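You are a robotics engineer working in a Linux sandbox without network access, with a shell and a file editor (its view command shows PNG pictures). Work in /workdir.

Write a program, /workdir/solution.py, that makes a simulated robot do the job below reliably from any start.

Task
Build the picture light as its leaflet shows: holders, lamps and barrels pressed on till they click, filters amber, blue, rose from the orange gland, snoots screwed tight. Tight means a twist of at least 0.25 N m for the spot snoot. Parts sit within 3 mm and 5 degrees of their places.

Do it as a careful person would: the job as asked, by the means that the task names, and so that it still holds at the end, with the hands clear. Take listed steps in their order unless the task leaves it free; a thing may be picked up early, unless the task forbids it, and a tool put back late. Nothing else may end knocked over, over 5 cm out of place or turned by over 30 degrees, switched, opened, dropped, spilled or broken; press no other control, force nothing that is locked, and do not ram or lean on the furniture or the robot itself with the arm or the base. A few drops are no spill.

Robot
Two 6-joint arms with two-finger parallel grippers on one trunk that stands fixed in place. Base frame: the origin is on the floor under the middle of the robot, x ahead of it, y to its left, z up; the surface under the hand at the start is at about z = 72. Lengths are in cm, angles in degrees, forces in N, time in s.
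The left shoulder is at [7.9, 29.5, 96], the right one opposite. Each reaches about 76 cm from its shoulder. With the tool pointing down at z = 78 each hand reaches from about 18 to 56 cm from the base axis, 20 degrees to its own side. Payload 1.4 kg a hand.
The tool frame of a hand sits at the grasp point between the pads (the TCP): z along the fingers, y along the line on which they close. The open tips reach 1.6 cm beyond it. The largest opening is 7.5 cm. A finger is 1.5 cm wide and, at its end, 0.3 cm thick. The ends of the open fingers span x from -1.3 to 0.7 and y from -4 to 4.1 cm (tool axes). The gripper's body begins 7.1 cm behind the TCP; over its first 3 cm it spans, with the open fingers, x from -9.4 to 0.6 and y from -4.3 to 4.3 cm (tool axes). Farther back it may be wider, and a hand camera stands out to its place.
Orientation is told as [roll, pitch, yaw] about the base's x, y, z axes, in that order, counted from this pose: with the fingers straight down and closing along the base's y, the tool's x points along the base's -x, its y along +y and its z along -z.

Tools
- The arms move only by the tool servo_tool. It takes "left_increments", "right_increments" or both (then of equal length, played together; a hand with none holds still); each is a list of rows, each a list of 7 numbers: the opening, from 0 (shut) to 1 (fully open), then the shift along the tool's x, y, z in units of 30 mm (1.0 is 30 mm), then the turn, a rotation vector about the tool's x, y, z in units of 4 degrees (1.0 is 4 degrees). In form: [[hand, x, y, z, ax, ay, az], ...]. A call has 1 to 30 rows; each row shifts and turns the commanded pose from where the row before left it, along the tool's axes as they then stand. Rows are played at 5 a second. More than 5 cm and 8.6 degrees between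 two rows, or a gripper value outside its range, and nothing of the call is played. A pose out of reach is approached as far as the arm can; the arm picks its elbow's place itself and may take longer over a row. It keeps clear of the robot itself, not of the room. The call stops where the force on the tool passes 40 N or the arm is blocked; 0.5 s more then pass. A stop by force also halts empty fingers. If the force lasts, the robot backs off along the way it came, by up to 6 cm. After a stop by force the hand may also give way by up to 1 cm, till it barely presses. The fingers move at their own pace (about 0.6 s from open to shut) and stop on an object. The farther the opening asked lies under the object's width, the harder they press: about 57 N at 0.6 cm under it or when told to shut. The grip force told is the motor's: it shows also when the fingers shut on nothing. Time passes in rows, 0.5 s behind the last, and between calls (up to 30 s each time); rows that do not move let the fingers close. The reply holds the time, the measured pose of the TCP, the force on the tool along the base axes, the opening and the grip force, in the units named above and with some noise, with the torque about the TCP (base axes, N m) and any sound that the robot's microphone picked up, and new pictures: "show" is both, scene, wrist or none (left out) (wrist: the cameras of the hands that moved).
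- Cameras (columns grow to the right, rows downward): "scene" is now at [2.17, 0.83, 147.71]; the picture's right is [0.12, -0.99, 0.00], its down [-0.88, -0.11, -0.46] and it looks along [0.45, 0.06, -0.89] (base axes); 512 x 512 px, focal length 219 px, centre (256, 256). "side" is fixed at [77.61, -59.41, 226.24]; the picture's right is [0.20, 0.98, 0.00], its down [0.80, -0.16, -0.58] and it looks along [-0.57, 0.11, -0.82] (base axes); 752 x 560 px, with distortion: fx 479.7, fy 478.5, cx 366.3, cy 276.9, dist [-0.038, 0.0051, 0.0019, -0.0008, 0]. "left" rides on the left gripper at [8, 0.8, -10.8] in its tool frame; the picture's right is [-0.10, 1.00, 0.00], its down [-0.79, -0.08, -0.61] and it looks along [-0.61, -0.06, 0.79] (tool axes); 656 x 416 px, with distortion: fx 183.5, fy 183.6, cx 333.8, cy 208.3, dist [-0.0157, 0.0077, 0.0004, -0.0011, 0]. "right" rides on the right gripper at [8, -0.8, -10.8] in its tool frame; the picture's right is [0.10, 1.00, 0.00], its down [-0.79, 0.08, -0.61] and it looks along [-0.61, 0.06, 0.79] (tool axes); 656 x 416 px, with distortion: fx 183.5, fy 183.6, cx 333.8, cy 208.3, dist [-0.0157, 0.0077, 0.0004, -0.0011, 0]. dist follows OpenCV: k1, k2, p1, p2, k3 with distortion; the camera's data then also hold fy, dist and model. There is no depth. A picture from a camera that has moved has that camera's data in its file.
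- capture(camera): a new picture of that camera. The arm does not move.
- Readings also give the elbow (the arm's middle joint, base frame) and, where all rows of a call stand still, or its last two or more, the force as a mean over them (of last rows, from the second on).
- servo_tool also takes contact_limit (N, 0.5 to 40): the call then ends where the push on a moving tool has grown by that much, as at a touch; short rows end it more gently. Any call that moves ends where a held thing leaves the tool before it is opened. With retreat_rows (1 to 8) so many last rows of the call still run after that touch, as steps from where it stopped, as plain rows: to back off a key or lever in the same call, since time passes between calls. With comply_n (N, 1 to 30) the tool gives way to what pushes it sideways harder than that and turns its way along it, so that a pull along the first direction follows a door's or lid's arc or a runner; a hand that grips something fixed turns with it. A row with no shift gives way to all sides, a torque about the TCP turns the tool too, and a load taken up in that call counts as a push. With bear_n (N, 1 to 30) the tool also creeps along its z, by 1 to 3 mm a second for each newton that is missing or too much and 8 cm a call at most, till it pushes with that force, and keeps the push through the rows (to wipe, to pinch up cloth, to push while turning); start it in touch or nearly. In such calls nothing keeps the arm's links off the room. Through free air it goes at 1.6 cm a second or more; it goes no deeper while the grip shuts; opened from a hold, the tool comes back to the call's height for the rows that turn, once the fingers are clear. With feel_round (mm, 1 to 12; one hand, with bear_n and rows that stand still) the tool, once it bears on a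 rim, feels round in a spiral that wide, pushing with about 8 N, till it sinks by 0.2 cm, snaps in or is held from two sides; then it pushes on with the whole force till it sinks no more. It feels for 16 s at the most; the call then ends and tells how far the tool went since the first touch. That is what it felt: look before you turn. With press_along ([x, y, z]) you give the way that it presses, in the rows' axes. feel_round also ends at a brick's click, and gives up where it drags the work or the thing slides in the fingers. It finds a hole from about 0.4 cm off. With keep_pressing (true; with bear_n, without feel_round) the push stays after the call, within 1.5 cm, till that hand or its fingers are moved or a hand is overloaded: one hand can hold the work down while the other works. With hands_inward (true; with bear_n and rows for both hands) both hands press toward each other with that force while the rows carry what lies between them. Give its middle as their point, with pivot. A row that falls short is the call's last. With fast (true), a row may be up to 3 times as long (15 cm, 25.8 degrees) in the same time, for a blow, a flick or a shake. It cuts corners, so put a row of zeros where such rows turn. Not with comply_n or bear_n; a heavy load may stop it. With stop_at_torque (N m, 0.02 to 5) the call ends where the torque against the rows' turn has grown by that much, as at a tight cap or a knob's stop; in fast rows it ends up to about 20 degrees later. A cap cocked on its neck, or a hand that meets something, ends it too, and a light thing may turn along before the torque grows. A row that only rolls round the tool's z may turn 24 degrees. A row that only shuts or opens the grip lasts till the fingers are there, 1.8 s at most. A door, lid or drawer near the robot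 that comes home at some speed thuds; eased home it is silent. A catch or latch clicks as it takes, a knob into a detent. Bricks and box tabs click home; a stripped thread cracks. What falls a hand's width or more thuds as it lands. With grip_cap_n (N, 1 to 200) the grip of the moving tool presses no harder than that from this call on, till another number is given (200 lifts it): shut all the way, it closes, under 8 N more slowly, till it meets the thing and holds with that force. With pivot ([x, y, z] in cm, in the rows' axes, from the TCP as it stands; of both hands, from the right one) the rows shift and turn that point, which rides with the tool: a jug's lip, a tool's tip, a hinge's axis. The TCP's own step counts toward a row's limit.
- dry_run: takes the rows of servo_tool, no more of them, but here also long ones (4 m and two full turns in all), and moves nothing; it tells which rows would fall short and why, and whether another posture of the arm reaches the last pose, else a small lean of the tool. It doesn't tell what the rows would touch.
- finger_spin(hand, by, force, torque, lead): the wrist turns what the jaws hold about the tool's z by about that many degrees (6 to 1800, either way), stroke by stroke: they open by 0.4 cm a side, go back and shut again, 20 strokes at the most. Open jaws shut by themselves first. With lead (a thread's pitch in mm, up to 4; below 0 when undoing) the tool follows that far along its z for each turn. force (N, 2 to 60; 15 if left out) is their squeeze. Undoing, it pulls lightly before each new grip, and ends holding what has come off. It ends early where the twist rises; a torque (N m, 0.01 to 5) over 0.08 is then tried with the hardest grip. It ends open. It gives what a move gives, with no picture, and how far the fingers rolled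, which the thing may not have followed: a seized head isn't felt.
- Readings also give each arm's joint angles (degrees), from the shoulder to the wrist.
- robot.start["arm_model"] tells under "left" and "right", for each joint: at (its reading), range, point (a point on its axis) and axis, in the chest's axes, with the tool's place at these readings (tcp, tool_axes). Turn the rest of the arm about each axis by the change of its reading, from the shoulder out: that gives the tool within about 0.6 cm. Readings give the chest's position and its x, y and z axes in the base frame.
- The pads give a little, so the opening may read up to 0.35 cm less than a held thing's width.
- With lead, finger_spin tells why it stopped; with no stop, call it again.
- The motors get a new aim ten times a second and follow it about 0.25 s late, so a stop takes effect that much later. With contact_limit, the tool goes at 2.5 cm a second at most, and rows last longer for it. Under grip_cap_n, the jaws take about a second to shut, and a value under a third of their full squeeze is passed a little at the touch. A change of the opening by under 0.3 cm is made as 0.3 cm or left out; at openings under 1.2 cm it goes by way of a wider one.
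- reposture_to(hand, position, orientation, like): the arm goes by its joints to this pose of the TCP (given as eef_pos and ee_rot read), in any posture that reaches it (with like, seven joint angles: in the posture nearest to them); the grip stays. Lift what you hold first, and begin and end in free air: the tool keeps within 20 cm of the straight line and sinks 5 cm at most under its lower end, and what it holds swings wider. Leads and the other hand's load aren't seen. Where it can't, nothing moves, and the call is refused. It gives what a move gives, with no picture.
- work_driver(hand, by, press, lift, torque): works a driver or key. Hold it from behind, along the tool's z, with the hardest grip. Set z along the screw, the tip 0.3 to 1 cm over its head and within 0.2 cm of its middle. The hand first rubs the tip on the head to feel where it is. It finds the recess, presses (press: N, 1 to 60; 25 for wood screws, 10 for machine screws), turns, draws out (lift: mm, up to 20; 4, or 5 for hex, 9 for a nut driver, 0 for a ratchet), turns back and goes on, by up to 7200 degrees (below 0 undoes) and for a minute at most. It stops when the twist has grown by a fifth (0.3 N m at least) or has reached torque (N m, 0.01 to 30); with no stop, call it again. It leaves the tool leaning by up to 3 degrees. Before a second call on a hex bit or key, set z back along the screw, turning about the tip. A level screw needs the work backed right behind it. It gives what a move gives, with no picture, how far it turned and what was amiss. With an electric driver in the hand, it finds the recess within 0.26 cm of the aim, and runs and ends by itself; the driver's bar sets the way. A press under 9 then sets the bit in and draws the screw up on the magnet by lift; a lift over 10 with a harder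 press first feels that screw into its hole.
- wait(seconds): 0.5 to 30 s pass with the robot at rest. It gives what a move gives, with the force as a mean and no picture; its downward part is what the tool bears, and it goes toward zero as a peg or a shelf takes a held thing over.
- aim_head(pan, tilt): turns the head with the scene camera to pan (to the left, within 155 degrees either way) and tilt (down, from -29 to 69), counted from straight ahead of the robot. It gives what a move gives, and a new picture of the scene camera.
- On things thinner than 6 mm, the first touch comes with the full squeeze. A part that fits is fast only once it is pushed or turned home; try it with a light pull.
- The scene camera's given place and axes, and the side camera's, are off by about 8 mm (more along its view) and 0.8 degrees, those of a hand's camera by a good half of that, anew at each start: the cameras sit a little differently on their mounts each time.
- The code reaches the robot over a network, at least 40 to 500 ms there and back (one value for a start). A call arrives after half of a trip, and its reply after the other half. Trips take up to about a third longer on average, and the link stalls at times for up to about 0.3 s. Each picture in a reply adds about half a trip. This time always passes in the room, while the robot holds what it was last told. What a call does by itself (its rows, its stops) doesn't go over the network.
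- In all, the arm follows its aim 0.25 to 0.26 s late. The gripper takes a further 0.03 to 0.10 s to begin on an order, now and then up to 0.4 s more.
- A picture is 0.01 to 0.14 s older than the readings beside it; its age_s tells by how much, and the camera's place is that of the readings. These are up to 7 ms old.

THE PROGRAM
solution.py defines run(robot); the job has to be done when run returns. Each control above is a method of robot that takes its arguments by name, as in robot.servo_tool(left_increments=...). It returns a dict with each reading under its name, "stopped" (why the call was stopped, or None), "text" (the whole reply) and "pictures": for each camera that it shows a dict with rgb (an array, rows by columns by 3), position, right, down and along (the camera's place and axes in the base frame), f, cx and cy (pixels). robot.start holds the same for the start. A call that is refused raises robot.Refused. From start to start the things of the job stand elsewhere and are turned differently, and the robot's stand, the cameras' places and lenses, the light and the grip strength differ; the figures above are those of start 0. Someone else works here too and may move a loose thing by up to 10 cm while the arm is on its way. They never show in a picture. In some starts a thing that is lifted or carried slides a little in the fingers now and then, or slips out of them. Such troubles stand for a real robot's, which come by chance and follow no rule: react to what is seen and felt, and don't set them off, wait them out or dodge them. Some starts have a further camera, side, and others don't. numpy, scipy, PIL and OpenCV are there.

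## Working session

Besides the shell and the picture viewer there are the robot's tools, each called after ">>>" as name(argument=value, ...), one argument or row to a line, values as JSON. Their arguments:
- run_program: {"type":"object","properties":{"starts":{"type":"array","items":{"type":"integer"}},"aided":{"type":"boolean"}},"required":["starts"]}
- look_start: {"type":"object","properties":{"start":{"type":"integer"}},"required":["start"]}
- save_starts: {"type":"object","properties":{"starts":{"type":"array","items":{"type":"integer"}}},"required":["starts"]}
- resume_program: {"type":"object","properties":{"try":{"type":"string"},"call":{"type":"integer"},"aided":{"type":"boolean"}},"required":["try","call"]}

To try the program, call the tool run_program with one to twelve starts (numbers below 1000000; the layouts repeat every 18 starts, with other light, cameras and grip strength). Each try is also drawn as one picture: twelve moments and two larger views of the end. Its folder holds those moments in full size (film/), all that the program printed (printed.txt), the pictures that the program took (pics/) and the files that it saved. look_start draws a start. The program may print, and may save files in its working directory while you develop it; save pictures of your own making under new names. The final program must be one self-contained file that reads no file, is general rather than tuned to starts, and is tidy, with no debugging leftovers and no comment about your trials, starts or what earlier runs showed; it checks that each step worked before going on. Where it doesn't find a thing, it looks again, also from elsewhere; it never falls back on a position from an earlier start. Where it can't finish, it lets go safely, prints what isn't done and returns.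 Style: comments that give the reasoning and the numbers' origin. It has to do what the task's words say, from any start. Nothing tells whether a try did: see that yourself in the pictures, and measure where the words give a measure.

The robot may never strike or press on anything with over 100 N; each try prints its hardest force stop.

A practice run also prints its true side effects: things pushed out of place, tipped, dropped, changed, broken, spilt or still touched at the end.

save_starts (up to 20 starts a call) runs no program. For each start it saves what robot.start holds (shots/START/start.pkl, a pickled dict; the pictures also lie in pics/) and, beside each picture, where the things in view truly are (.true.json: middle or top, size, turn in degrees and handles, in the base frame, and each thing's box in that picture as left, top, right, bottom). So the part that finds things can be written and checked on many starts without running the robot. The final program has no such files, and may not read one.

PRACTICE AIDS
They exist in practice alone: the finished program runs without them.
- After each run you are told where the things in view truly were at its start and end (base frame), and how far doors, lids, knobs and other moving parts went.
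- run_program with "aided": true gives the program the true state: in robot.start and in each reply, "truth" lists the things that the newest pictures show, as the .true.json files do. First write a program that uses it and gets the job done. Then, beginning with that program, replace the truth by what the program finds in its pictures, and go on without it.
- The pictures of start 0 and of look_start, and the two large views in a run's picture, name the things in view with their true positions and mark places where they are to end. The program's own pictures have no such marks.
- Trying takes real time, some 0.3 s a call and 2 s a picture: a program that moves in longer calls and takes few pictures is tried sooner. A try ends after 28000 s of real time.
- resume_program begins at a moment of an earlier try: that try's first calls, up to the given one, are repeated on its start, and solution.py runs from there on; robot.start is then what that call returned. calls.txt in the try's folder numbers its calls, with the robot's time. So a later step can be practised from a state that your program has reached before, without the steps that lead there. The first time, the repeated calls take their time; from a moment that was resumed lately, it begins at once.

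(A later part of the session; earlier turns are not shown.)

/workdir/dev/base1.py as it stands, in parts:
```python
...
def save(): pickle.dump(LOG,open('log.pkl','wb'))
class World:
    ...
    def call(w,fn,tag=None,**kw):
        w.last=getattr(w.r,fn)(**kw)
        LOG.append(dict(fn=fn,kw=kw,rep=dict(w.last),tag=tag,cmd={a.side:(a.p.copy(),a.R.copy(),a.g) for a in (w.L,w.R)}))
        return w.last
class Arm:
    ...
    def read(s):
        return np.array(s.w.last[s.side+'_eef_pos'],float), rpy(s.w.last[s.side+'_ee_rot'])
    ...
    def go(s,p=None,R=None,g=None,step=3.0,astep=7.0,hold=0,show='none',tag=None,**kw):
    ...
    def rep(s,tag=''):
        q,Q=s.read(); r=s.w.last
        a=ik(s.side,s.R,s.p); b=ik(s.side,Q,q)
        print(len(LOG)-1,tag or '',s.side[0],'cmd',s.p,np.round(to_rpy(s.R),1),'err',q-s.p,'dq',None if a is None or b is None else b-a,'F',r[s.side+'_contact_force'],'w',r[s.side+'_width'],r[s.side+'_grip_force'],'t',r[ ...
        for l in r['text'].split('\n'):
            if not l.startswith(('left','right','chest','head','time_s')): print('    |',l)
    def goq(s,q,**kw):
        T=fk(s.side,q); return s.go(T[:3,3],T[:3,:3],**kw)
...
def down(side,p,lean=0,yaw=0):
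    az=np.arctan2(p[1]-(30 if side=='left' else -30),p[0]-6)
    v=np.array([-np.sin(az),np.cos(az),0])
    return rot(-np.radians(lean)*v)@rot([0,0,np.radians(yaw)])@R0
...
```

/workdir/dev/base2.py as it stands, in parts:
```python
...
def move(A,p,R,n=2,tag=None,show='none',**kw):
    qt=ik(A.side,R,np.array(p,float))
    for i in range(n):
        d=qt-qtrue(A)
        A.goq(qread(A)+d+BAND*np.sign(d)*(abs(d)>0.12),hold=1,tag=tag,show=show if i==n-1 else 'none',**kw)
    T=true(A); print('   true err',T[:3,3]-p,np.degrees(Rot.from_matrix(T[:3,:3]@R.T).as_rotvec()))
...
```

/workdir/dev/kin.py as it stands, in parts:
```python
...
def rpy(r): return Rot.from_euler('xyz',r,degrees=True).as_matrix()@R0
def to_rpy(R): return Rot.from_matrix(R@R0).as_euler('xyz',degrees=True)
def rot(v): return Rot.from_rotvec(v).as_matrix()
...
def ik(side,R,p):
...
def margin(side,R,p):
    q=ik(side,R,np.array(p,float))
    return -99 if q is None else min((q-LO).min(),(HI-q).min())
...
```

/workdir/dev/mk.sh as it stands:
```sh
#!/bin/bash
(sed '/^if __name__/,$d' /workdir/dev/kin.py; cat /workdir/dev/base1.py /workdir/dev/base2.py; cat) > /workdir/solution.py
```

View /workdir/dev/m.png

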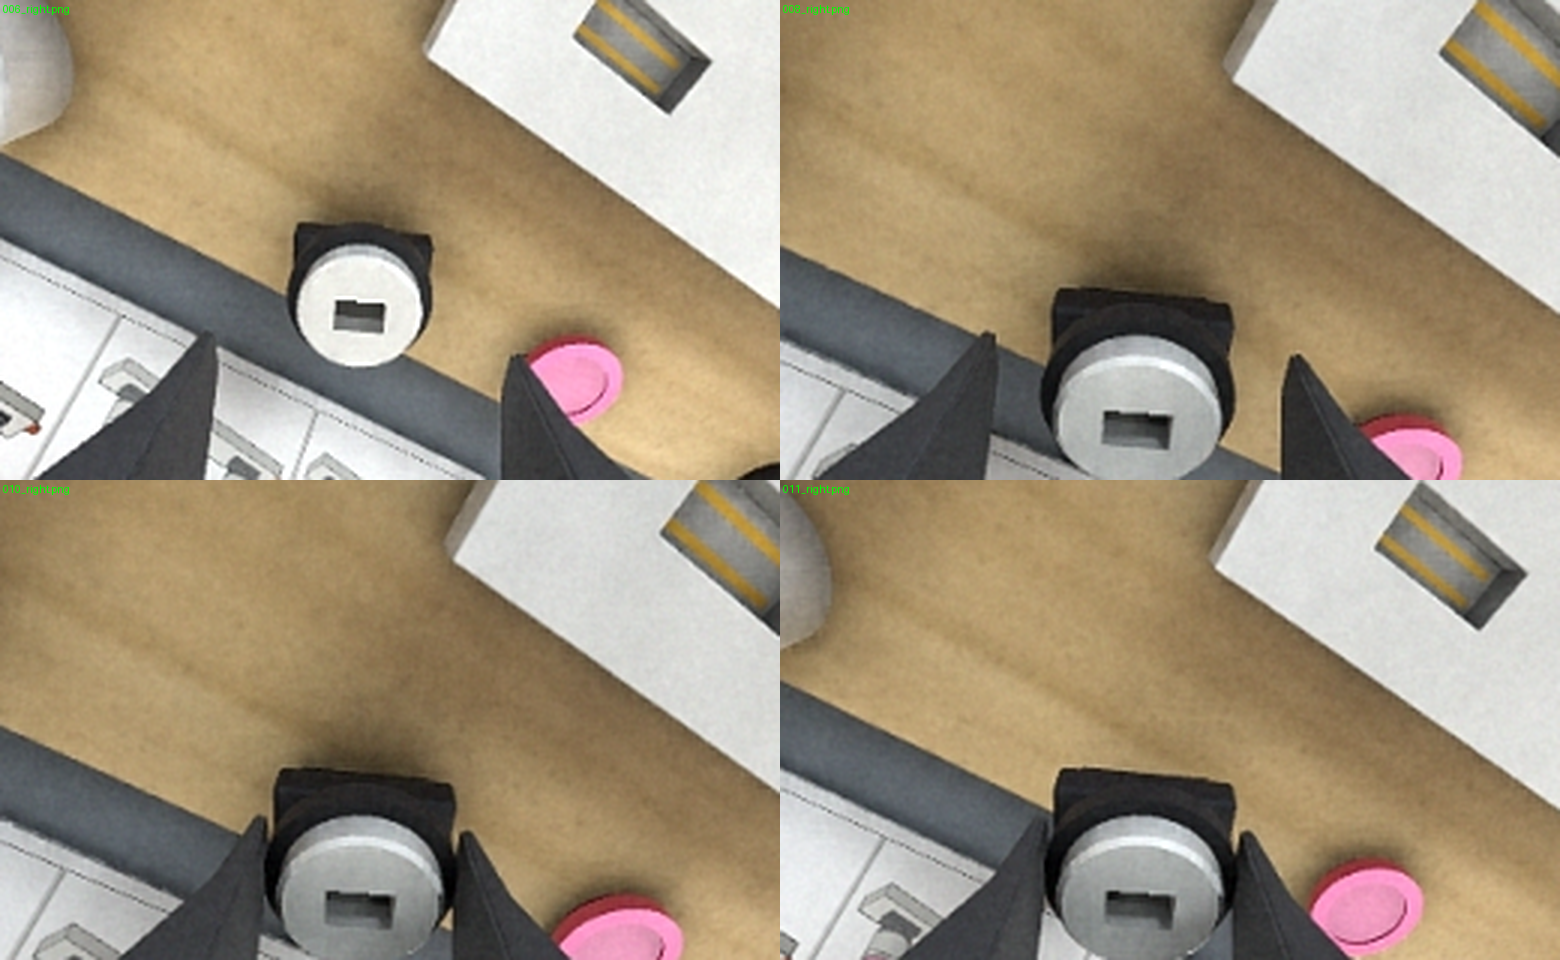

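```bash
cd /workdir; cat >> dev/base2.py <<'E'
def lean_for(side,p,yaw,q3=50):
    for l in range(0,60):
        Q=down(side,p,l,yaw); q=ik(side,Q,np.array(p,float))
        if q is not None and q[2]>=q3 and margin(side,Q,p)>4: return Q
E
sed -i 's/    q=qread(A); return q+OFF.*/    q=qread(A); c=ik(A.side,A.R,A.p); return q+OFF[A.side]+sag(A.side,q)+(0 if c is None else PLAY*np.clip(c-q,-.7,.7))/' dev/base2.py
python3 - <<'E'
import sys; sys.path.insert(0,'dev')
exec(open('dev/kin.py').read().split('if __name__')[0]); exec(open('dev/base1.py').read())
print(ik('right',rpy([-2.6,.7,30.8]),np.array([45.79,-10.02,78.42])))
for side,s in (('left',1),('right',-1)):
    u=np.array([1,-s,0])/2**.5; c=np.array([31,0,92.]); o='left' if s<0 else 'right'
    for roll in (0,90,-90): print(ik(side,down(side,c,90,-45*s)@rot([0,0,np.radians(roll)]),c-2*u))
    print(ik(side,down(side,c,125,-45*s),c+[0,0,2]))
    print(o,ik(o,rpy([0,0,-45*s]),c+u*8+[0,0,-1]),ik(o,rpy([0,0,-45*s]),c+u*8+[0,0,6]))
E
```

```text
[27.93 60.   59.46 61.11 92.63 -2.87]
[ 49.59  16.27 169.21 -95.48  89.39   5.19]
[  62.79   36.25  166.81 -113.06  102.59  -84.81]
[  38.57   40.04  166.38 -116.41   78.38   95.19]
[  49.2    64.45  150.12 -159.58   89.18    5.77]
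right [32.16 29.44 83.35 67.21 90.   77.16] [32.16 29.1  67.92 82.98 90.   77.16]
[ 49.59  16.27 169.21 -95.48  89.39   5.19]
[  38.57   40.04  166.38 -116.41   78.38   95.19]
[  62.79   36.25  166.81 -113.06  102.59  -84.81]
[  49.2    64.45  150.12 -159.58   89.18    5.77]
left [32.16 29.44 83.35 67.21 90.   77.16] [32.16 29.1  67.92 82.98 90.   77.16]
```

```bash
cd /workdir; head -8 runs/006_start0/printed.txt; python3 - <<'E'
import pickle
log=pickle.load(open('runs/006_start0/log.pkl','rb'))
print(log[2]['rep']['text'][-600:])
print(log[11]['rep']['text'][-900:])
E
```

```text
1  l cmd [30. 40. 98.] [0. 0. 0.] err [-0.13 -0.14 -0.35] dq [ 0.39 -0.31  1.18 -0.89  0.73  1.69] F [-1.8, -1.9, -1.6] w 7.5 0.2 t 2.0
2  l cmd [30. 40. 98.] [0. 0. 0.] err [-0.21 -0.05 -0.35] dq [ 0.24 -0.23  1.12 -0.65  0.51  0.24] F [-2.0, -0.5, -2.0] w 7.5 0.0 t 2.9
3  r cmd [45.6 -9.6 92.2] [ 0.  0. 26.] err [-0.66  0.41  0.48] dq [ 0.45 -5.67  9.34 -5.3  -0.39  2.65] F [-6.6, -3.3, -3.2] w 7.5 0.2 t 5.1
4 holder r cmd [45.34 -9.89 83.61] [-3.1  1.2 31.4] err [-0.49 -0.07  1.36] dq [-0.28 -3.23  2.68 -0.35 -0.96  1.51] F [1.1, -0.9, 1.4] w 7.5 0.0 t 6.6
5 holder r cmd [45.49 -9.54 84.45] [-3.2  0.7 31.7] err [-0.69 -0.19  0.51] dq [-0.19 -3.19  4.61 -1.95 -0.71  1.43] F [-6.8, -4.5, -0.8] w 7.5 0.1 t 7.6
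   true err [-0.8  -0.14  0.11] [-0.03  0.4  -0.55]
6 holder r cmd [ 45.38 -10.22  77.63] [-3.2  1.2 31. ] err [-0.4   0.4   1.41] dq [ 0.36 -3.17  2.49 -0.55 -0.52  1.48] F [0.4, -0.3, 1.6] w 7.5 0.0 t 9.9
7 holder r cmd [ 45.79 -10.02  78.42] [-2.6  0.7 30.8] err [-0.77  0.16  0.6 ] dq [ 0.5  -3.22  4.62 -2.22 -0.04  1.47] F [-2.6, -0.7, 0.7] w 7.5 0.1 t 10.9
ft_joint angles: [-19.2, 6.0, 0.0, 99.1, 75.1, 90.5, -19.1]
left_elbow: [10.51, 31.6, 122.29]
right_eef_pos: [25.16, -10.16, 101.33]
right_ee_rot: [0.7, 0.1, 0.6]
right_contact_force: [0.5, 0.4, -0.4]
right_mean force: [-0.36, 0.14, -0.16]
right_torque: [-0.01, -0.01, 0.02]
right_width: 7.5
right_grip_force: 0.1
right_joint angles: [39.8, 8.0, 0.0, 88.4, 83.2, 89.4, 39.2]
right_elbow: [10.4, -26.42, 122.1]
left joints allow a turn about the tool's z of: [100.0, -140.0]
chest position: [0.01, 0.0, 96.03]
chest axes: [[1.0, 0.0, 0.0], [0.0, 1.0, 0.0], [0.0, 0.0, 1.0]]
head pan, tilt: [7.0, 62.8]
me_s: 20.3
left_eef_pos: [37.69, 18.4, 101.37]
left_ee_rot: [-0.6, -0.6, 28.2]
left_contact_force: [-5.2, 1.4, -3.5]
left_torque: [-0.02, -0.04, -0.06]
left_width: 7.5
left_grip_force: 0.0
left_joint angles: [15.0, 21.6, 0.0, 70.9, 86.6, 90.0, 43.1]
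left_elbow: [17.3, 27.0, 120.52]
left hand out of reach, approached as far as the arm can: row 9 (row 9: joint 4 at its end (1 is at the shoulder); short by 1.7 cm and 2.0 degrees)
right_eef_pos: [44.85, -10.07, 90.77]
right_ee_rot: [-2.6, 1.8, 29.9]
right_contact_force: [-0.7, 0.2, -0.4]
right_torque: [0.03, 0.0, -0.01]
right_width: 0.0
right_grip_force: 26.0
right_joint angles: [28.3, 55.9, 0.0, 39.1, 86.8, 92.6, -1.6]
right_elbow: [27.02, -18.72, 110.79]
left joints allow a turn about the tool's z of: [10.0, -70.0]
chest position: [0.01, 0.0, 96.03]
chest axes: [[1.0, 0.0, 0.0], [0.0, 1.0, 0.0], [0.0, 0.0, 1.0]]
head pan, tilt: [7.0, 62.8]
```

```bash
cd /workdir; dev/mk.sh <<'E'
def show(w,A,B,name):
    s=1 if A.side=='left' else -1
    u=np.array([1,-s,0])/2**.5; c=np.array([37,0,90.])
    base=down(A.side,c,85,-45*s)
    move(A,c-u*2,base,n=1)
    pb=c+u*6+[0,0,-1]; Qb=lean_for(B.side,pb+[0,0,4],-45*s); print(to_rpy(Qb))
    pb=c+[0,0,10]-Qb@np.array([8,0,-10.7])
    B.go(pb+[0,-10*s,2],Qb)
    move(B,pb,Qb,show='wrist',tag=name)
    for roll in (40,80,-40,-80):
        move(A,c-u*2,base@rot([0,0,np.radians(roll)]),n=1); w.call('capture',tag=name,camera=B.side)
    move(A,c-u*2,base,n=1)
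    B.go(B.p+[0,-10*s,2]); B.go([30,-40*s,95],rpy([0,0,0]))
def main(w,L,R):
    print(w.r.dry_run(right_increments=[[1,-5,0,0,0,0,0],[1,-5,0,0,0,0,0]])['text'])
    print(w.r.dry_run(right_increments=[[1,0,0,0,0,0,0]]))
    L.go([30,40,95],rpy([0,0,0]))
    for q3 in (60,45,35,30,25,20):
        R.goq([20,70-q3*.3,q3,90-q3*.7,90,20],hold=2,tag='q3 %d'%q3)
        R.goq([20,40,70,50,90,20],hold=2,tag='back')
    r=w.call('reposture_to',hand='right',position=w.last['right_eef_pos'],orientation=w.last['right_ee_rot']); R.p,R.R=R.read(); R.rep('repo')
    R.goq([20,50,55,55,90,20],hold=2); R.goq([20,40,70,50,90,20],hold=2,tag='back')
    for A,B,name,p,yaw,g in ((R,L,'holder',[45.6,-9.6,78.4],26,0),(R,L,'barrel',[35.8,-20.1,77.5],0,0),(R,L,'filter',[45.9,1.7,75.1],40,0),(L,R,'lamp',[25.7,22.6,76.8],7,0),(L,R,'snoot',[36,36.7,76.3],0,0)):
        p=np.array(p);Q=lean_for(A.side,p+[0,0,10],yaw,45); print(name,to_rpy(Q))
        A.go(p+[0,0,10],Q); move(A,p+[0,0,6],Q,show='wrist',tag=name); move(A,p,Q,step=1,show='wrist',tag=name)
        A.go(g=0,hold=5,grip_cap_n=200,show='wrist',tag=name)
        A.go(A.p+[0,0,6],step=1,show='wrist',tag=name); A.go(A.p+[0,0,4])
        show(w,A,B,name)
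        A.go(p+[0,0,10],Q); move(A,p+[0,0,3],Q); move(A,p,Q,step=.5); A.go(g=1,hold=4); A.go(A.p+[0,0,4],step=1); A.go(A.p+[0,0,6])
        A.go([30,40*(1 if A is L else -1),95],rpy([0,0,0]))
    c=np.array([38,0,90.])
    move(R,c+[0,-8,0],down('right',c,0,0),n=1)
    p,Q=[33,14,92],rpy([0,0,-45])@rot([0,np.radians(30),0])
    print(margin('left',Q,np.array(p)))
    move(L,p,Q,show='wrist',tag='hand')
    for yaw in (45,90,135,-45):
        move(R,c+[0,-8,0],down('right',c,0,yaw),n=1); w.call('capture',tag='hand',camera='left')
E
```

```text
(no output)
```

>>> run_program(
  starts=[0],
  aided=true,
)

```text
start 0: the program crashed; ended at 50 s after 32 calls; force stops 0; side effects: light holder1 is still touched; picture: runs/007_start0/film.png
truly, at the start (base frame, cm): ceiling bar middle [34.9, 5.8, 74.5], turned -89.0 degrees; amber filter middle [19.8, 2.1, 73.9], turned -14.0 degrees; blue filter middle [21.2, -6.7, 73.9], turned 89.0 degrees; rose filter middle [45.9, 1.7, 73.9], turned -91.0 degrees; lamp holder middle [22.2, -23.4, 76.2], turned -104.0 degrees; spot lamp middle [47.1, 29.6, 75.0], turned 62.0 degrees; spot barrel middle [18.5, -14.5, 75.7], turned 82.0 degrees; spot snoot middle [19.5, 43.2, 75.0], turned 11.0 degrees; lamp holder middle [45.6, -9.6, 76.2], turned -64.0 degrees; spot lamp middle [25.7, 22.6, 75.0], turned 7.0 degrees; spot barrel middle [35.8, -20.1, 75.7], turned 172.0 degrees; spot snoot middle [46.1, 18.2, 75.0], turned 43.0 degrees; lamp holder middle [40.8, -38.0, 73.9], turned 178.0 degrees; spot lamp middle [21.7, 16.5, 75.0], turned 169.0 degrees; spot barrel middle [46.1, -23.7, 75.7], turned -113.0 degrees; spot snoot middle [36.0, 36.7, 75.0], turned 105.0 degrees
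truly, at the end (base frame, cm): ceiling bar middle [34.9, 5.8, 74.5], turned -89.0 degrees; amber filter middle [19.8, 2.1, 73.9], turned -14.0 degrees; blue filter middle [21.2, -6.7, 73.9], turned 89.0 degrees; rose filter middle [45.9, 1.7, 73.9], turned -91.0 degrees; lamp holder middle [22.2, -23.4, 76.2], turned -104.0 degrees; spot lamp middle [47.1, 29.6, 75.0], turned 62.0 degrees; spot barrel middle [18.5, -14.5, 75.7], turned 82.0 degrees; spot snoot middle [19.5, 43.2, 75.0], turned 11.0 degrees; lamp holder middle [37.2, 0.5, 89.3], turned -49.0 degrees; spot lamp middle [25.7, 22.6, 75.0], turned 7.0 degrees; spot barrel middle [35.8, -20.1, 75.7], turned 172.0 degrees; spot snoot middle [46.1, 18.2, 75.0], turned 43.0 degrees; lamp holder middle [40.8, -38.0, 73.9], turned 178.0 degrees; spot lamp middle [21.7, 16.5, 75.0], turned 169.0 degrees; spot barrel middle [46.1, -23.7, 75.7], turned -113.0 degrees; spot snoot middle [36.0, 36.7, 75.0], turned 105.0 degrees
2.1 -0.4 31.3] err [ 0.14 -0.06  0.67] dq [-0.03 -1.31  0.81 -0.34  0.48  0.62] F [-4.3, -2.3, -0.2] w 4.9 56.5 t 35.5
23 holder r cmd [45.49 -9.43 84.6 ] [-2.1 -0.4 31.3] err [-0.35 -0.34 -1.94] dq [-0.04  2.01  1.04 -1.09  0.49  0.61] F [0.1, -0.1, -2.5] w 4.9 57.6 t 37.4
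24  r cmd [45.49 -9.43 88.6 ] [-2.1 -0.4 31.3] err [ 0.24 -0.04 -1.68] dq [-0.05  1.82  0.58 -1.63  0.54  0.61] F [-0.4, 0.6, -2.1] w 4.9 57.0 t 38.5
25  r cmd [35.33 -1.48 90.98] [-54.  -83.7  97.3] err [-0.04 -0.08 -0.64] dq [-0.49 -1.07 -0.46  3.92 -0.85  0.87] F [2.0, -0.8, 2.1] w 4.9 57.0 t 42.1
   true err [-0.37 -0.26 -0.06] [-0.97  1.41  0.68]
[ 0.  0. 45.]
26  l cmd [42.66 15.66 91.3 ] [ 0.  0. 45.] err [-0.19  0.33  0.14] dq [-0.34 -1.25  1.58 -1.26 -0.22 -2.64] F [-4.9, 0.7, -2.3] w 7.5 0.0 t 44.7
27 holder l cmd [42.4   5.81 89.44] [ 1.3 -0.1 45.5] err [-0.08  0.08  0.35] dq [-0.19 -1.04  1.01 -0.59 -0.42 -0.44] F [-5.6, 4.3, -1.9] w 7.5 0.0 t 46.4
28 holder l cmd [42.93  6.02 90.74] [-1.5 -0.5 44.9] err [-0.3  -0.02 -0.91] dq [0.22 1.07 0.29 0.13 0.09 0.67] F [4.0, -2.9, -0.1] w 7.5 0.2 t 47.4
   true err [ 0.11 -0.07 -0.13] [-0.   -0.37  0.03]
29  r cmd [36.1  -0.94 90.27] [ 83.6 -53.6 -41.7] err [-0.47 -0.46 -0.85] dq [ 0.29 -1.08  1.03  2.46  0.62 -1.49] F [-2.7, -0.9, 3.0] w 4.9 56.8 t 49.5
   true err [-0.21 -0.09 -0.83] [-1.84  0.79  0.1 ]
Traceback (most recent call last):
  File "solution.py", line 95, in run
    try: main(w,w.L,w.R)
         ~~~~^^^^^^^^^^^
  File "solution.py", line 147, in main
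    show(w,A,B,name)
    ~~~~^^^^^^^^^^^^
  File "solution.py", line 130, in show
    move(A,c-u*2,base@rot([0,0,np.radians(roll)]),n=1); w.call('capture',tag=name,camera=B.side)
    ~~~~^^^^^^^^^^^^^^^^^^^^^^^^^^^^^^^^^^^^^^^^^^^^^^
  File "solution.py", line 111, in move
    d=qt-qtrue(A)
         ~~~~~^^^
  File "solution.py", line 106, in qtrue
    q=qread(A); c=ik(A.side,A.R,A.p); return q+OFF[A.side]+sag(A.side,q)+(0 if c is None else PLAY*np.clip(c-q,-.7,.7))
  File "solution.py", line 104, in qread
    p,R=A.read(); return ik(A.side,R,p)
        ~~~~~~^^
  File "solution.py", line 57, in read
    return np.array(s.w.last[s.side+'_eef_pos'],float), rpy(s.w.last[s.side+'_ee_rot'])
                    ~~~~~~~~^^^^^^^^^^^^^^^^^^^
KeyError: 'right_eef_pos'
```

```bash
cd /workdir; head -24 runs/007_start0/printed.txt | cut -c1-250; python3 - <<'E'
import pickle
log=pickle.load(open('runs/007_start0/log.pkl','rb'))
print({k:v for k,v in log[-1]['rep'].items() if k not in('pictures','truth')})
E
```

```text
right hand would fall short: row 1, 2 (row 1: joint 4 at its end (1 is at the shoulder); short by 6.1 cm and 0.0 degrees; no clear posture reaches the last pose from here)
{'stopped': None, 'text': 'every row is in reach', 'every row is in reach': '', 'truth': [{'name': 'ceiling bar', 'centre': [34.9, 5.8, 74.5], 'size': [34.8, 6.8, 2.6], 'yaw': -89.0, 'tilt': 0, 'foot_top_z': [73.2, 75.8]}, {'name': 'amber filter', 'c
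1  l cmd [30. 40. 95.] [0. 0. 0.] err [-0.43 -0.21  0.07] dq [ 0.25 -0.38  0.41  0.58  0.72  2.05] F [-1.9, -1.7, -0.6] w 7.5 0.2 t 2.0
2 q3 60 r cmd [ 54.44 -10.77  84.64] [  7.1 -18.7  -1.2] err [-0.68 -0.07  0.38] dq [ 0.31 -1.19  1.16  0.84  0.55  0.68] F [-8.7, -2.2, -1.1] w 7.5 0.0 t 5.5
3 back r cmd [ 50.95 -12.04  89.49] [  7.1 -18.7  -1.2] err [ 0.48  0.32 -0.52] dq [ 0.28  1.17 -0.74 -0.82  0.52  0.7 ] F [6.3, 1.9, -0.1] w 7.5 0.1 t 7.1
4 q3 45 r cmd [ 55.81 -10.27  87.57] [  7.1 -18.7  -1.2] err [0.02 0.15 0.58] dq [ 0.24 -1.1   0.87 -0.6   0.46  0.61] F [-8.3, -2.5, -2.4] w 7.5 0.1 t 8.6
5 back r cmd [ 50.95 -12.04  89.49] [  7.1 -18.7  -1.2] err [-0.12  0.07 -0.43] dq [ 0.25  1.07 -1.03  1.08  0.52  0.66] F [5.1, 3.8, 1.5] w 7.5 0.1 t 10.0
6 q3 35 r cmd [ 56.21 -10.13  89.46] [  7.1 -18.7  -1.2] err [-0.03  0.11  0.54] dq [ 0.22 -1.75  2.26 -1.43  0.49  0.58] F [-9.8, -3.5, -2.2] w 7.5 0.0 t 11.5
7 back r cmd [ 50.95 -12.04  89.49] [  7.1 -18.7  -1.2] err [-0.31 -0.03 -0.56] dq [ 0.22  0.8  -0.3   0.85  0.5   0.56] F [5.1, 3.3, 0.6] w 7.5 0.1 t 12.9
8 q3 30 r cmd [ 56.25 -10.11  90.38] [  7.1 -18.7  -1.2] err [-0.01  0.1   0.55] dq [ 0.21 -1.88  2.5  -1.53  0.49  0.57] F [-8.0, -2.5, -2.0] w 7.5 0.0 t 14.3
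9 back r cmd [ 50.95 -12.04  89.49] [  7.1 -18.7  -1.2] err [-0.2   0.02 -0.67] dq [ 0.23  1.15 -0.64  0.84  0.5   0.57] F [6.8, 1.7, 0.6] w 7.5 0.0 t 15.8
10 q3 25 r cmd [ 56.2  -10.13  91.26] [  7.1 -18.7  -1.2] err [0.17 0.12 0.6 ] dq [ 0.14 -0.96  0.65 -0.73  0.4   0.49] F [-8.3, -3.1, -2.1] w 7.5 0.0 t 17.2
11 back r cmd [ 50.95 -12.04  89.49] [  7.1 -18.7  -1.2] err [-0.15 -0.   -0.65] dq [ 0.18  1.24 -0.85  0.95  0.49  0.53] F [4.9, 2.9, 1.0] w 7.5 0.0 t 18.6
12 q3 20 r cmd [ 56.04 -10.19  92.11] [  7.1 -18.7  -1.2] err [0.62 0.29 1.75] dq [ 0.15 -1.   -1.63 -0.46  0.43  0.51] F [-2.2, -0.2, 1.2] w 7.5 0.1 t 20.3
13 back r cmd [ 50.95 -12.04  89.49] [  7.1 -18.7  -1.2] err [-0.26 -0.03 -1.06] dq [ 0.18  1.76 -0.88  1.09  0.43  0.5 ] F [6.0, 3.9, 0.6] w 7.5 0.1 t 21.9
14 repo r cmd [ 50.67 -12.03  88.36] [  6.1 -17.   -1.3] err [0. 0. 0.] dq [0. 0. 0. 0. 0. 0.] F [0.2, 0.2, 0.3] w 7.5 0.1 t 22.8
15  r cmd [ 54.14 -10.88  88.43] [  7.1 -18.7  -1.2] err [-0.04  0.05  0.65] dq [ 0.17 -1.4   1.17 -0.7   0.48  0.53] F [-5.2, -1.6, -0.1] w 7.5 0.0 t 24.3
16 back r cmd [ 50.95 -12.04  89.49] [  7.1 -18.7  -1.2] err [-0.17 -0.03 -0.61] dq [ 0.16  1.16 -0.79  0.98  0.48  0.5 ] F [5.6, 3.5, 1.1] w 7.5 0.1 t 25.7
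holder [ 0.02 -1.   26.  ]
17  r cmd [45.6 -9.6 88.4] [ 0. -1. 26.] err [ 0.27 -0.07  0.48] dq [-0.38 -1.55  1.54 -1.49 -0.1   1.02] F [-7.7, -4.4, -1.4] w 7.5 0.2 t 27.4
18 holder r cmd [45.21 -9.63 83.81] [-3.1  0.2 31.8] err [0.1  0.01 1.11] dq [-0.43 -1.09 -0.69  1.05 -0.84  0.63] F [0.5, 0.9, 2.3] w 7.5 0.1 t 28.6
19 holder r cmd [46.19 -9.04 85.39] [-3.3 -3.  31.1] err [-0.34 -0.41 -0.16] dq [-0.48  0.23  0.1   0.95 -0.68 -0.21] F [-4.3, -3.3, -0.6] w 7.5 0.1 t 29.7
   true err [0.29 0.01 0.13] [ 0.29 -0.29  0.14]
20 holder r cmd [45.06 -9.57 77.84] [-3.2  0.1 30.3] err [0.46 0.08 1.38] dq [-0.31 -1.73 -0.2   0.45 -0.45 -0.52] F [0.8, -0.1, 1.0] w 7.5 0.0 t 32.2
{'stopped': None, 'text': 'taken', 'taken': ''}
```

```bash
cd /workdir; python3 - <<'E'
s=open('dev/base1.py').read()
s=s.replace("        w.last=getattr(w.r,fn)(**kw)\n","        r=getattr(w.r,fn)(**kw); w.last={**w.last,**r} if fn=='capture' else r\n")
s=s.replace("    try: main(w,w.L,w.R)\n    finally: save()","    import sys; sys.stdout=open('out.txt','w',buffering=1)\n    try: main(w,w.L,w.R)\n    finally: save()")
open('dev/base1.py','w').write(s)
t=open('solution.py').read(); t=t[t.index('def show('):]
a=t.index("    print(w.r.dry_run"); b=t.index("    for A,B,name")
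open('/tmp/e.py','w').write(t[:a]+"    L.go([30,40,95],rpy([0,0,0]))\n"+t[b:])
E
dev/mk.sh < /tmp/e.py
```

```text
(no output)
```

>>> run_program(
  starts=[0],
  aided=true,
)

```text
start 0: the program ran to its end; ended at 299 s after 172 calls; force stops 0; side effects: none; picture: runs/008_start0/film.png
truly, at the start (base frame, cm): ceiling bar middle [34.9, 5.8, 74.5], turned -89.0 degrees; amber filter middle [19.8, 2.1, 73.9], turned -14.0 degrees; blue filter middle [21.2, -6.7, 73.9], turned 89.0 degrees; rose filter middle [45.9, 1.7, 73.9], turned -91.0 degrees; lamp holder middle [22.2, -23.4, 76.2], turned -104.0 degrees; spot lamp middle [47.1, 29.6, 75.0], turned 62.0 degrees; spot barrel middle [18.5, -14.5, 75.7], turned 82.0 degrees; spot snoot middle [19.5, 43.2, 75.0], turned 11.0 degrees; lamp holder middle [45.6, -9.6, 76.2], turned -64.0 degrees; spot lamp middle [25.7, 22.6, 75.0], turned 7.0 degrees; spot barrel middle [35.8, -20.1, 75.7], turned 172.0 degrees; spot snoot middle [46.1, 18.2, 75.0], turned 43.0 degrees; lamp holder middle [40.8, -38.0, 73.9], turned 178.0 degrees; spot lamp middle [21.7, 16.5, 75.0], turned 169.0 degrees; spot barrel middle [46.1, -23.7, 75.7], turned -113.0 degrees; spot snoot middle [36.0, 36.7, 75.0], turned 105.0 degrees
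truly, at the end (base frame, cm): ceiling bar middle [34.9, 5.8, 74.5], turned -89.0 degrees; amber filter middle [19.8, 2.1, 73.9], turned -14.0 degrees; blue filter middle [21.2, -6.7, 73.9], turned 89.0 degrees; rose filter middle [45.9, 1.7, 73.9], turned -91.0 degrees; lamp holder middle [22.2, -23.4, 76.2], turned -104.0 degrees; spot lamp middle [47.1, 29.6, 75.0], turned 62.0 degrees; spot barrel middle [18.5, -14.4, 75.7], turned 82.0 degrees; spot snoot middle [19.5, 43.2, 75.0], turned 11.0 degrees; lamp holder middle [43.0, -6.6, 76.2], turned -65.0 degrees; spot lamp middle [27.9, 23.8, 74.5], turned 1.0 degrees; spot barrel middle [36.4, -16.5, 75.7], turned 157.0 degrees; spot snoot middle [46.1, 18.2, 75.0], turned 43.0 degrees; lamp holder middle [40.8, -38.0, 73.9], turned 178.0 degrees; spot lamp middle [21.7, 16.5, 75.0], turned 169.0 degrees; spot barrel middle [46.0, -23.7, 75.7], turned -113.0 degrees; spot snoot middle [33.6, 38.3, 75.0], turned 75.0 degrees
```

```bash
cd /workdir; grep -E "STOP|\|" runs/008_start0/out.txt | cut -c1-200| head -30; cat > dev/tagm.py <<'E'
import sys,pickle
from PIL import Image, ImageDraw
# tagm.py run out cols scale crop tag[,tag]|idx,idx
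run,out,cols,scale,crop,tags=sys.argv[1:7]; cols=int(cols); scale=float(scale); tags=tags.split(',')
log=pickle.load(open(run+'/log.pkl','rb')); ims=[]
for i,e in enumerate(log):
    if e.get('tag') in tags or str(i) in tags:
        for side,c in e['rep'].get('pictures',{}).items():
            if side not in('left','right'): continue
            im=Image.fromarray(c['rgb'])
            if crop!='-': im=im.crop(tuple(int(x) for x in crop.split(',')))
            im=im.resize((int(im.width*scale),int(im.height*scale)),Image.LANCZOS)
            ImageDraw.Draw(im).text((3,3),f'{i} {side}',fill=(0,255,0)); ims.append(im)
w=max(i.width for i in ims);h=max(i.height for i in ims)
W=Image.new('RGB',(w*cols,h*((len(ims)+cols-1)//cols)))
for i,im in enumerate(ims): W.paste(im,((i%cols)*w,(i//cols)*h))
W.save(out)
E
python3 dev/tagm.py runs/008_start0 dev/m.png 3 2 210,0,470,230 holder
```

```text
(no output)
```

View /workdir/dev/m.png

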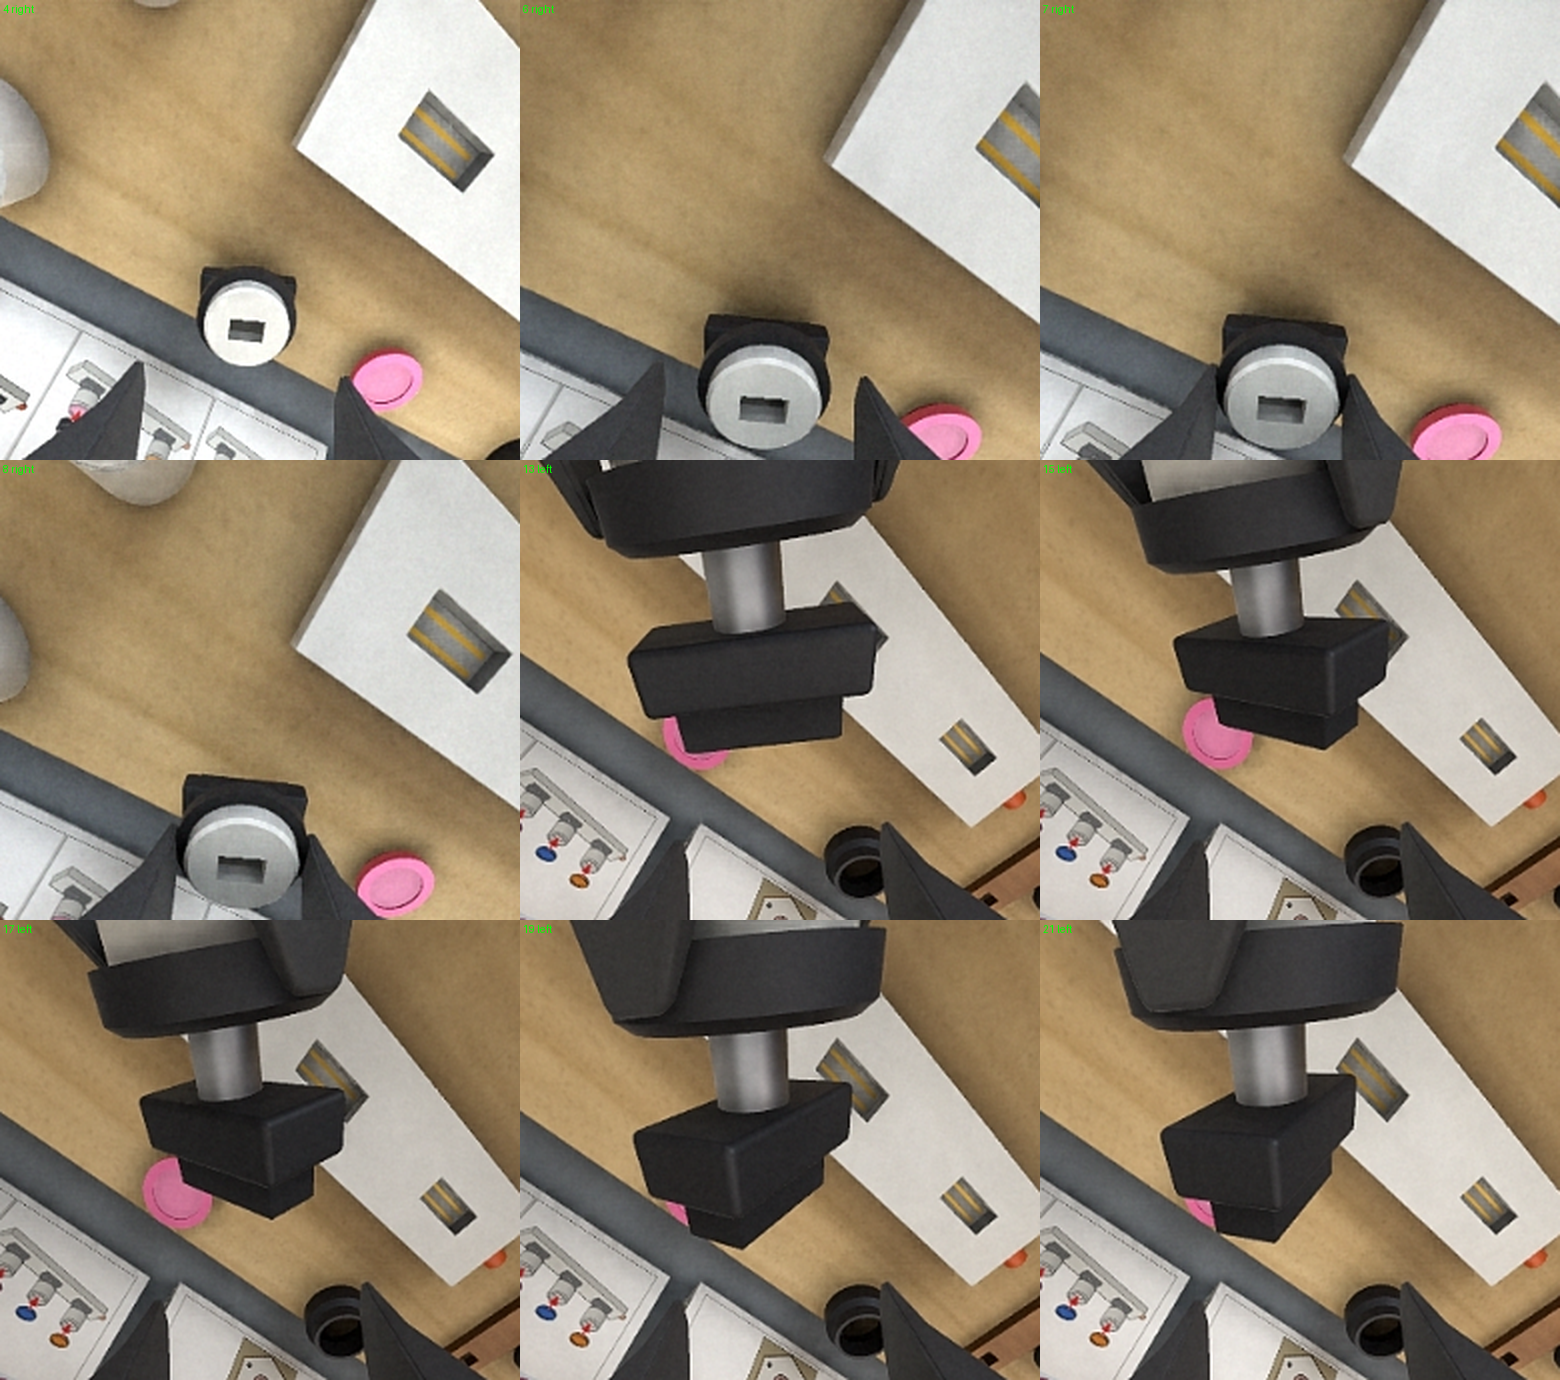

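```bash
cd /workdir; python3 dev/tagm.py runs/008_start0 dev/m.png 6 1.1 220,0,460,230 barrel,filter,lamp,snoot;  python3 dev/tagm.py runs/008_start0 dev/m2.png 3 0.8 - hand
```

```text
(no output)
```

View /workdir/dev/m.png

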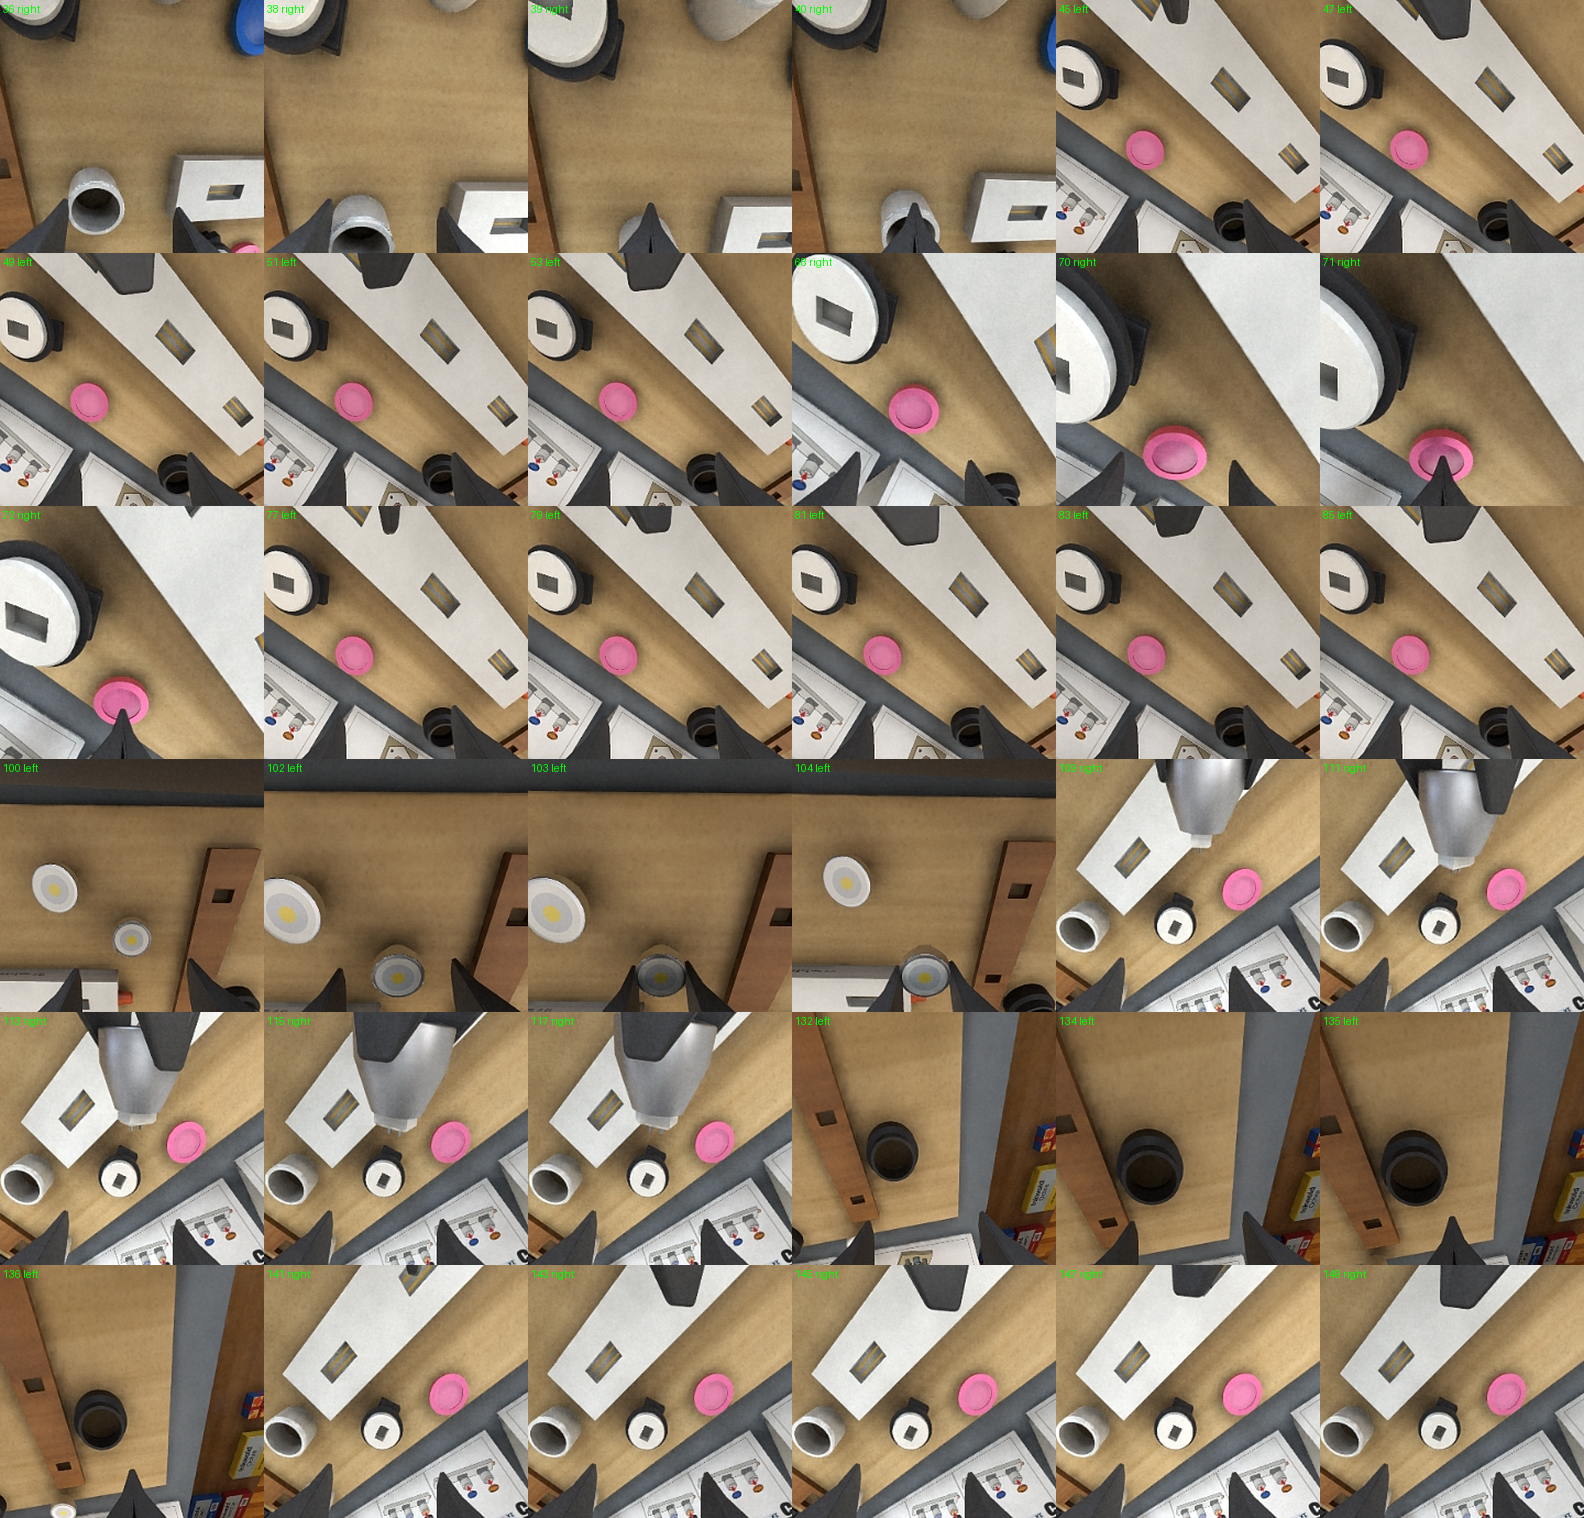

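View /workdir/dev/m2.png

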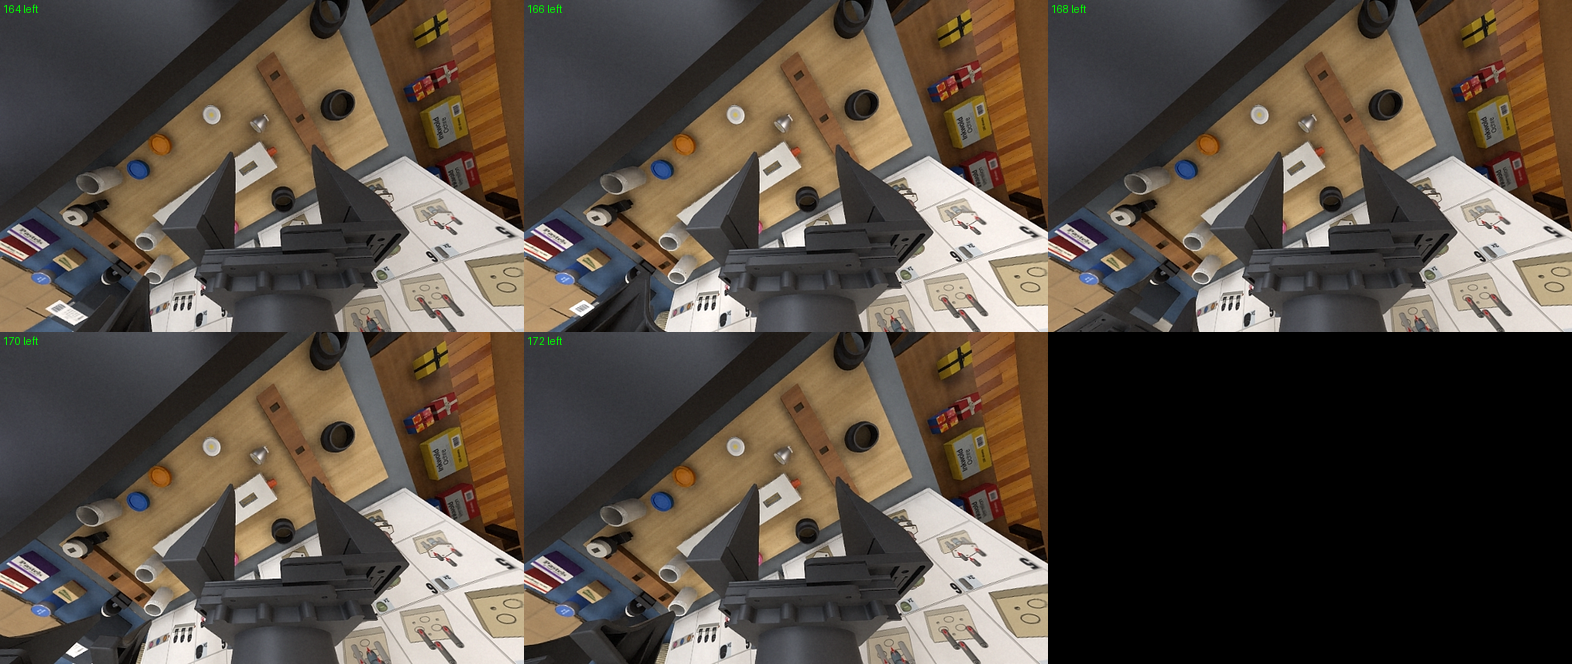

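```bash
cd /workdir; python3 - <<'E'
import pickle,numpy as np
from PIL import Image
log=pickle.load(open('runs/005_start0/log.pkl','rb'))
prev=None
for i,e in enumerate(log):
    for t in e['rep'].get('truth',[]):
        if t['name']=='lamp holder' and t['centre'][0]>41.5:
            if t['centre']!=prev: print(i,t,e['cmd'].get('right',[0])[0],e['rep']['right_eef_pos'],e['rep']['right_ee_rot'],e['rep']['time_s']); prev=t['centre']
for i in range(98,130):
    r=log[i]['rep']; 
    if 'heard' in r['text'] or 'reach' in r['text']: print(i,[l for l in r['text'].split('\n') if 'heard' in l or 'reach' in l])
a=Image.open('shots/13/pics/000_scene.png').crop((130,50,450,300)).resize((960,750),Image.LANCZOS)
b=Image.open('shots/16/pics/000_scene.png').crop((60,100,270,350)).resize((630,750),Image.LANCZOS)
W=Image.new('RGB',(1590,750));W.paste(a,(0,0));W.paste(b,(960,0));W.save('dev/m.png')
E
```

```text
0 {'name': 'lamp holder', 'centre': [45.6, -9.6, 76.2], 'size': [5.2, 5.0, 6.0], 'yaw': -64.0, 'tilt': 0, 'foot_top_z': [73.2, 79.1]} 0 [25.15, -10.17, 101.33] [0.7, 0.1, 0.6] 0.0
102 {'name': 'lamp holder', 'centre': [42.0, -15.5, 75.1], 'size': [5.2, 5.0, 6.0], 'yaw': -69.0, 'tilt': 68, 'foot_top_z': [71.7, 78.5]} [43.76893461 -4.4460712  85.62115806] [43.4, -5.27, 85.96] [8.7, -15.7, 2.8] 123.3
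```

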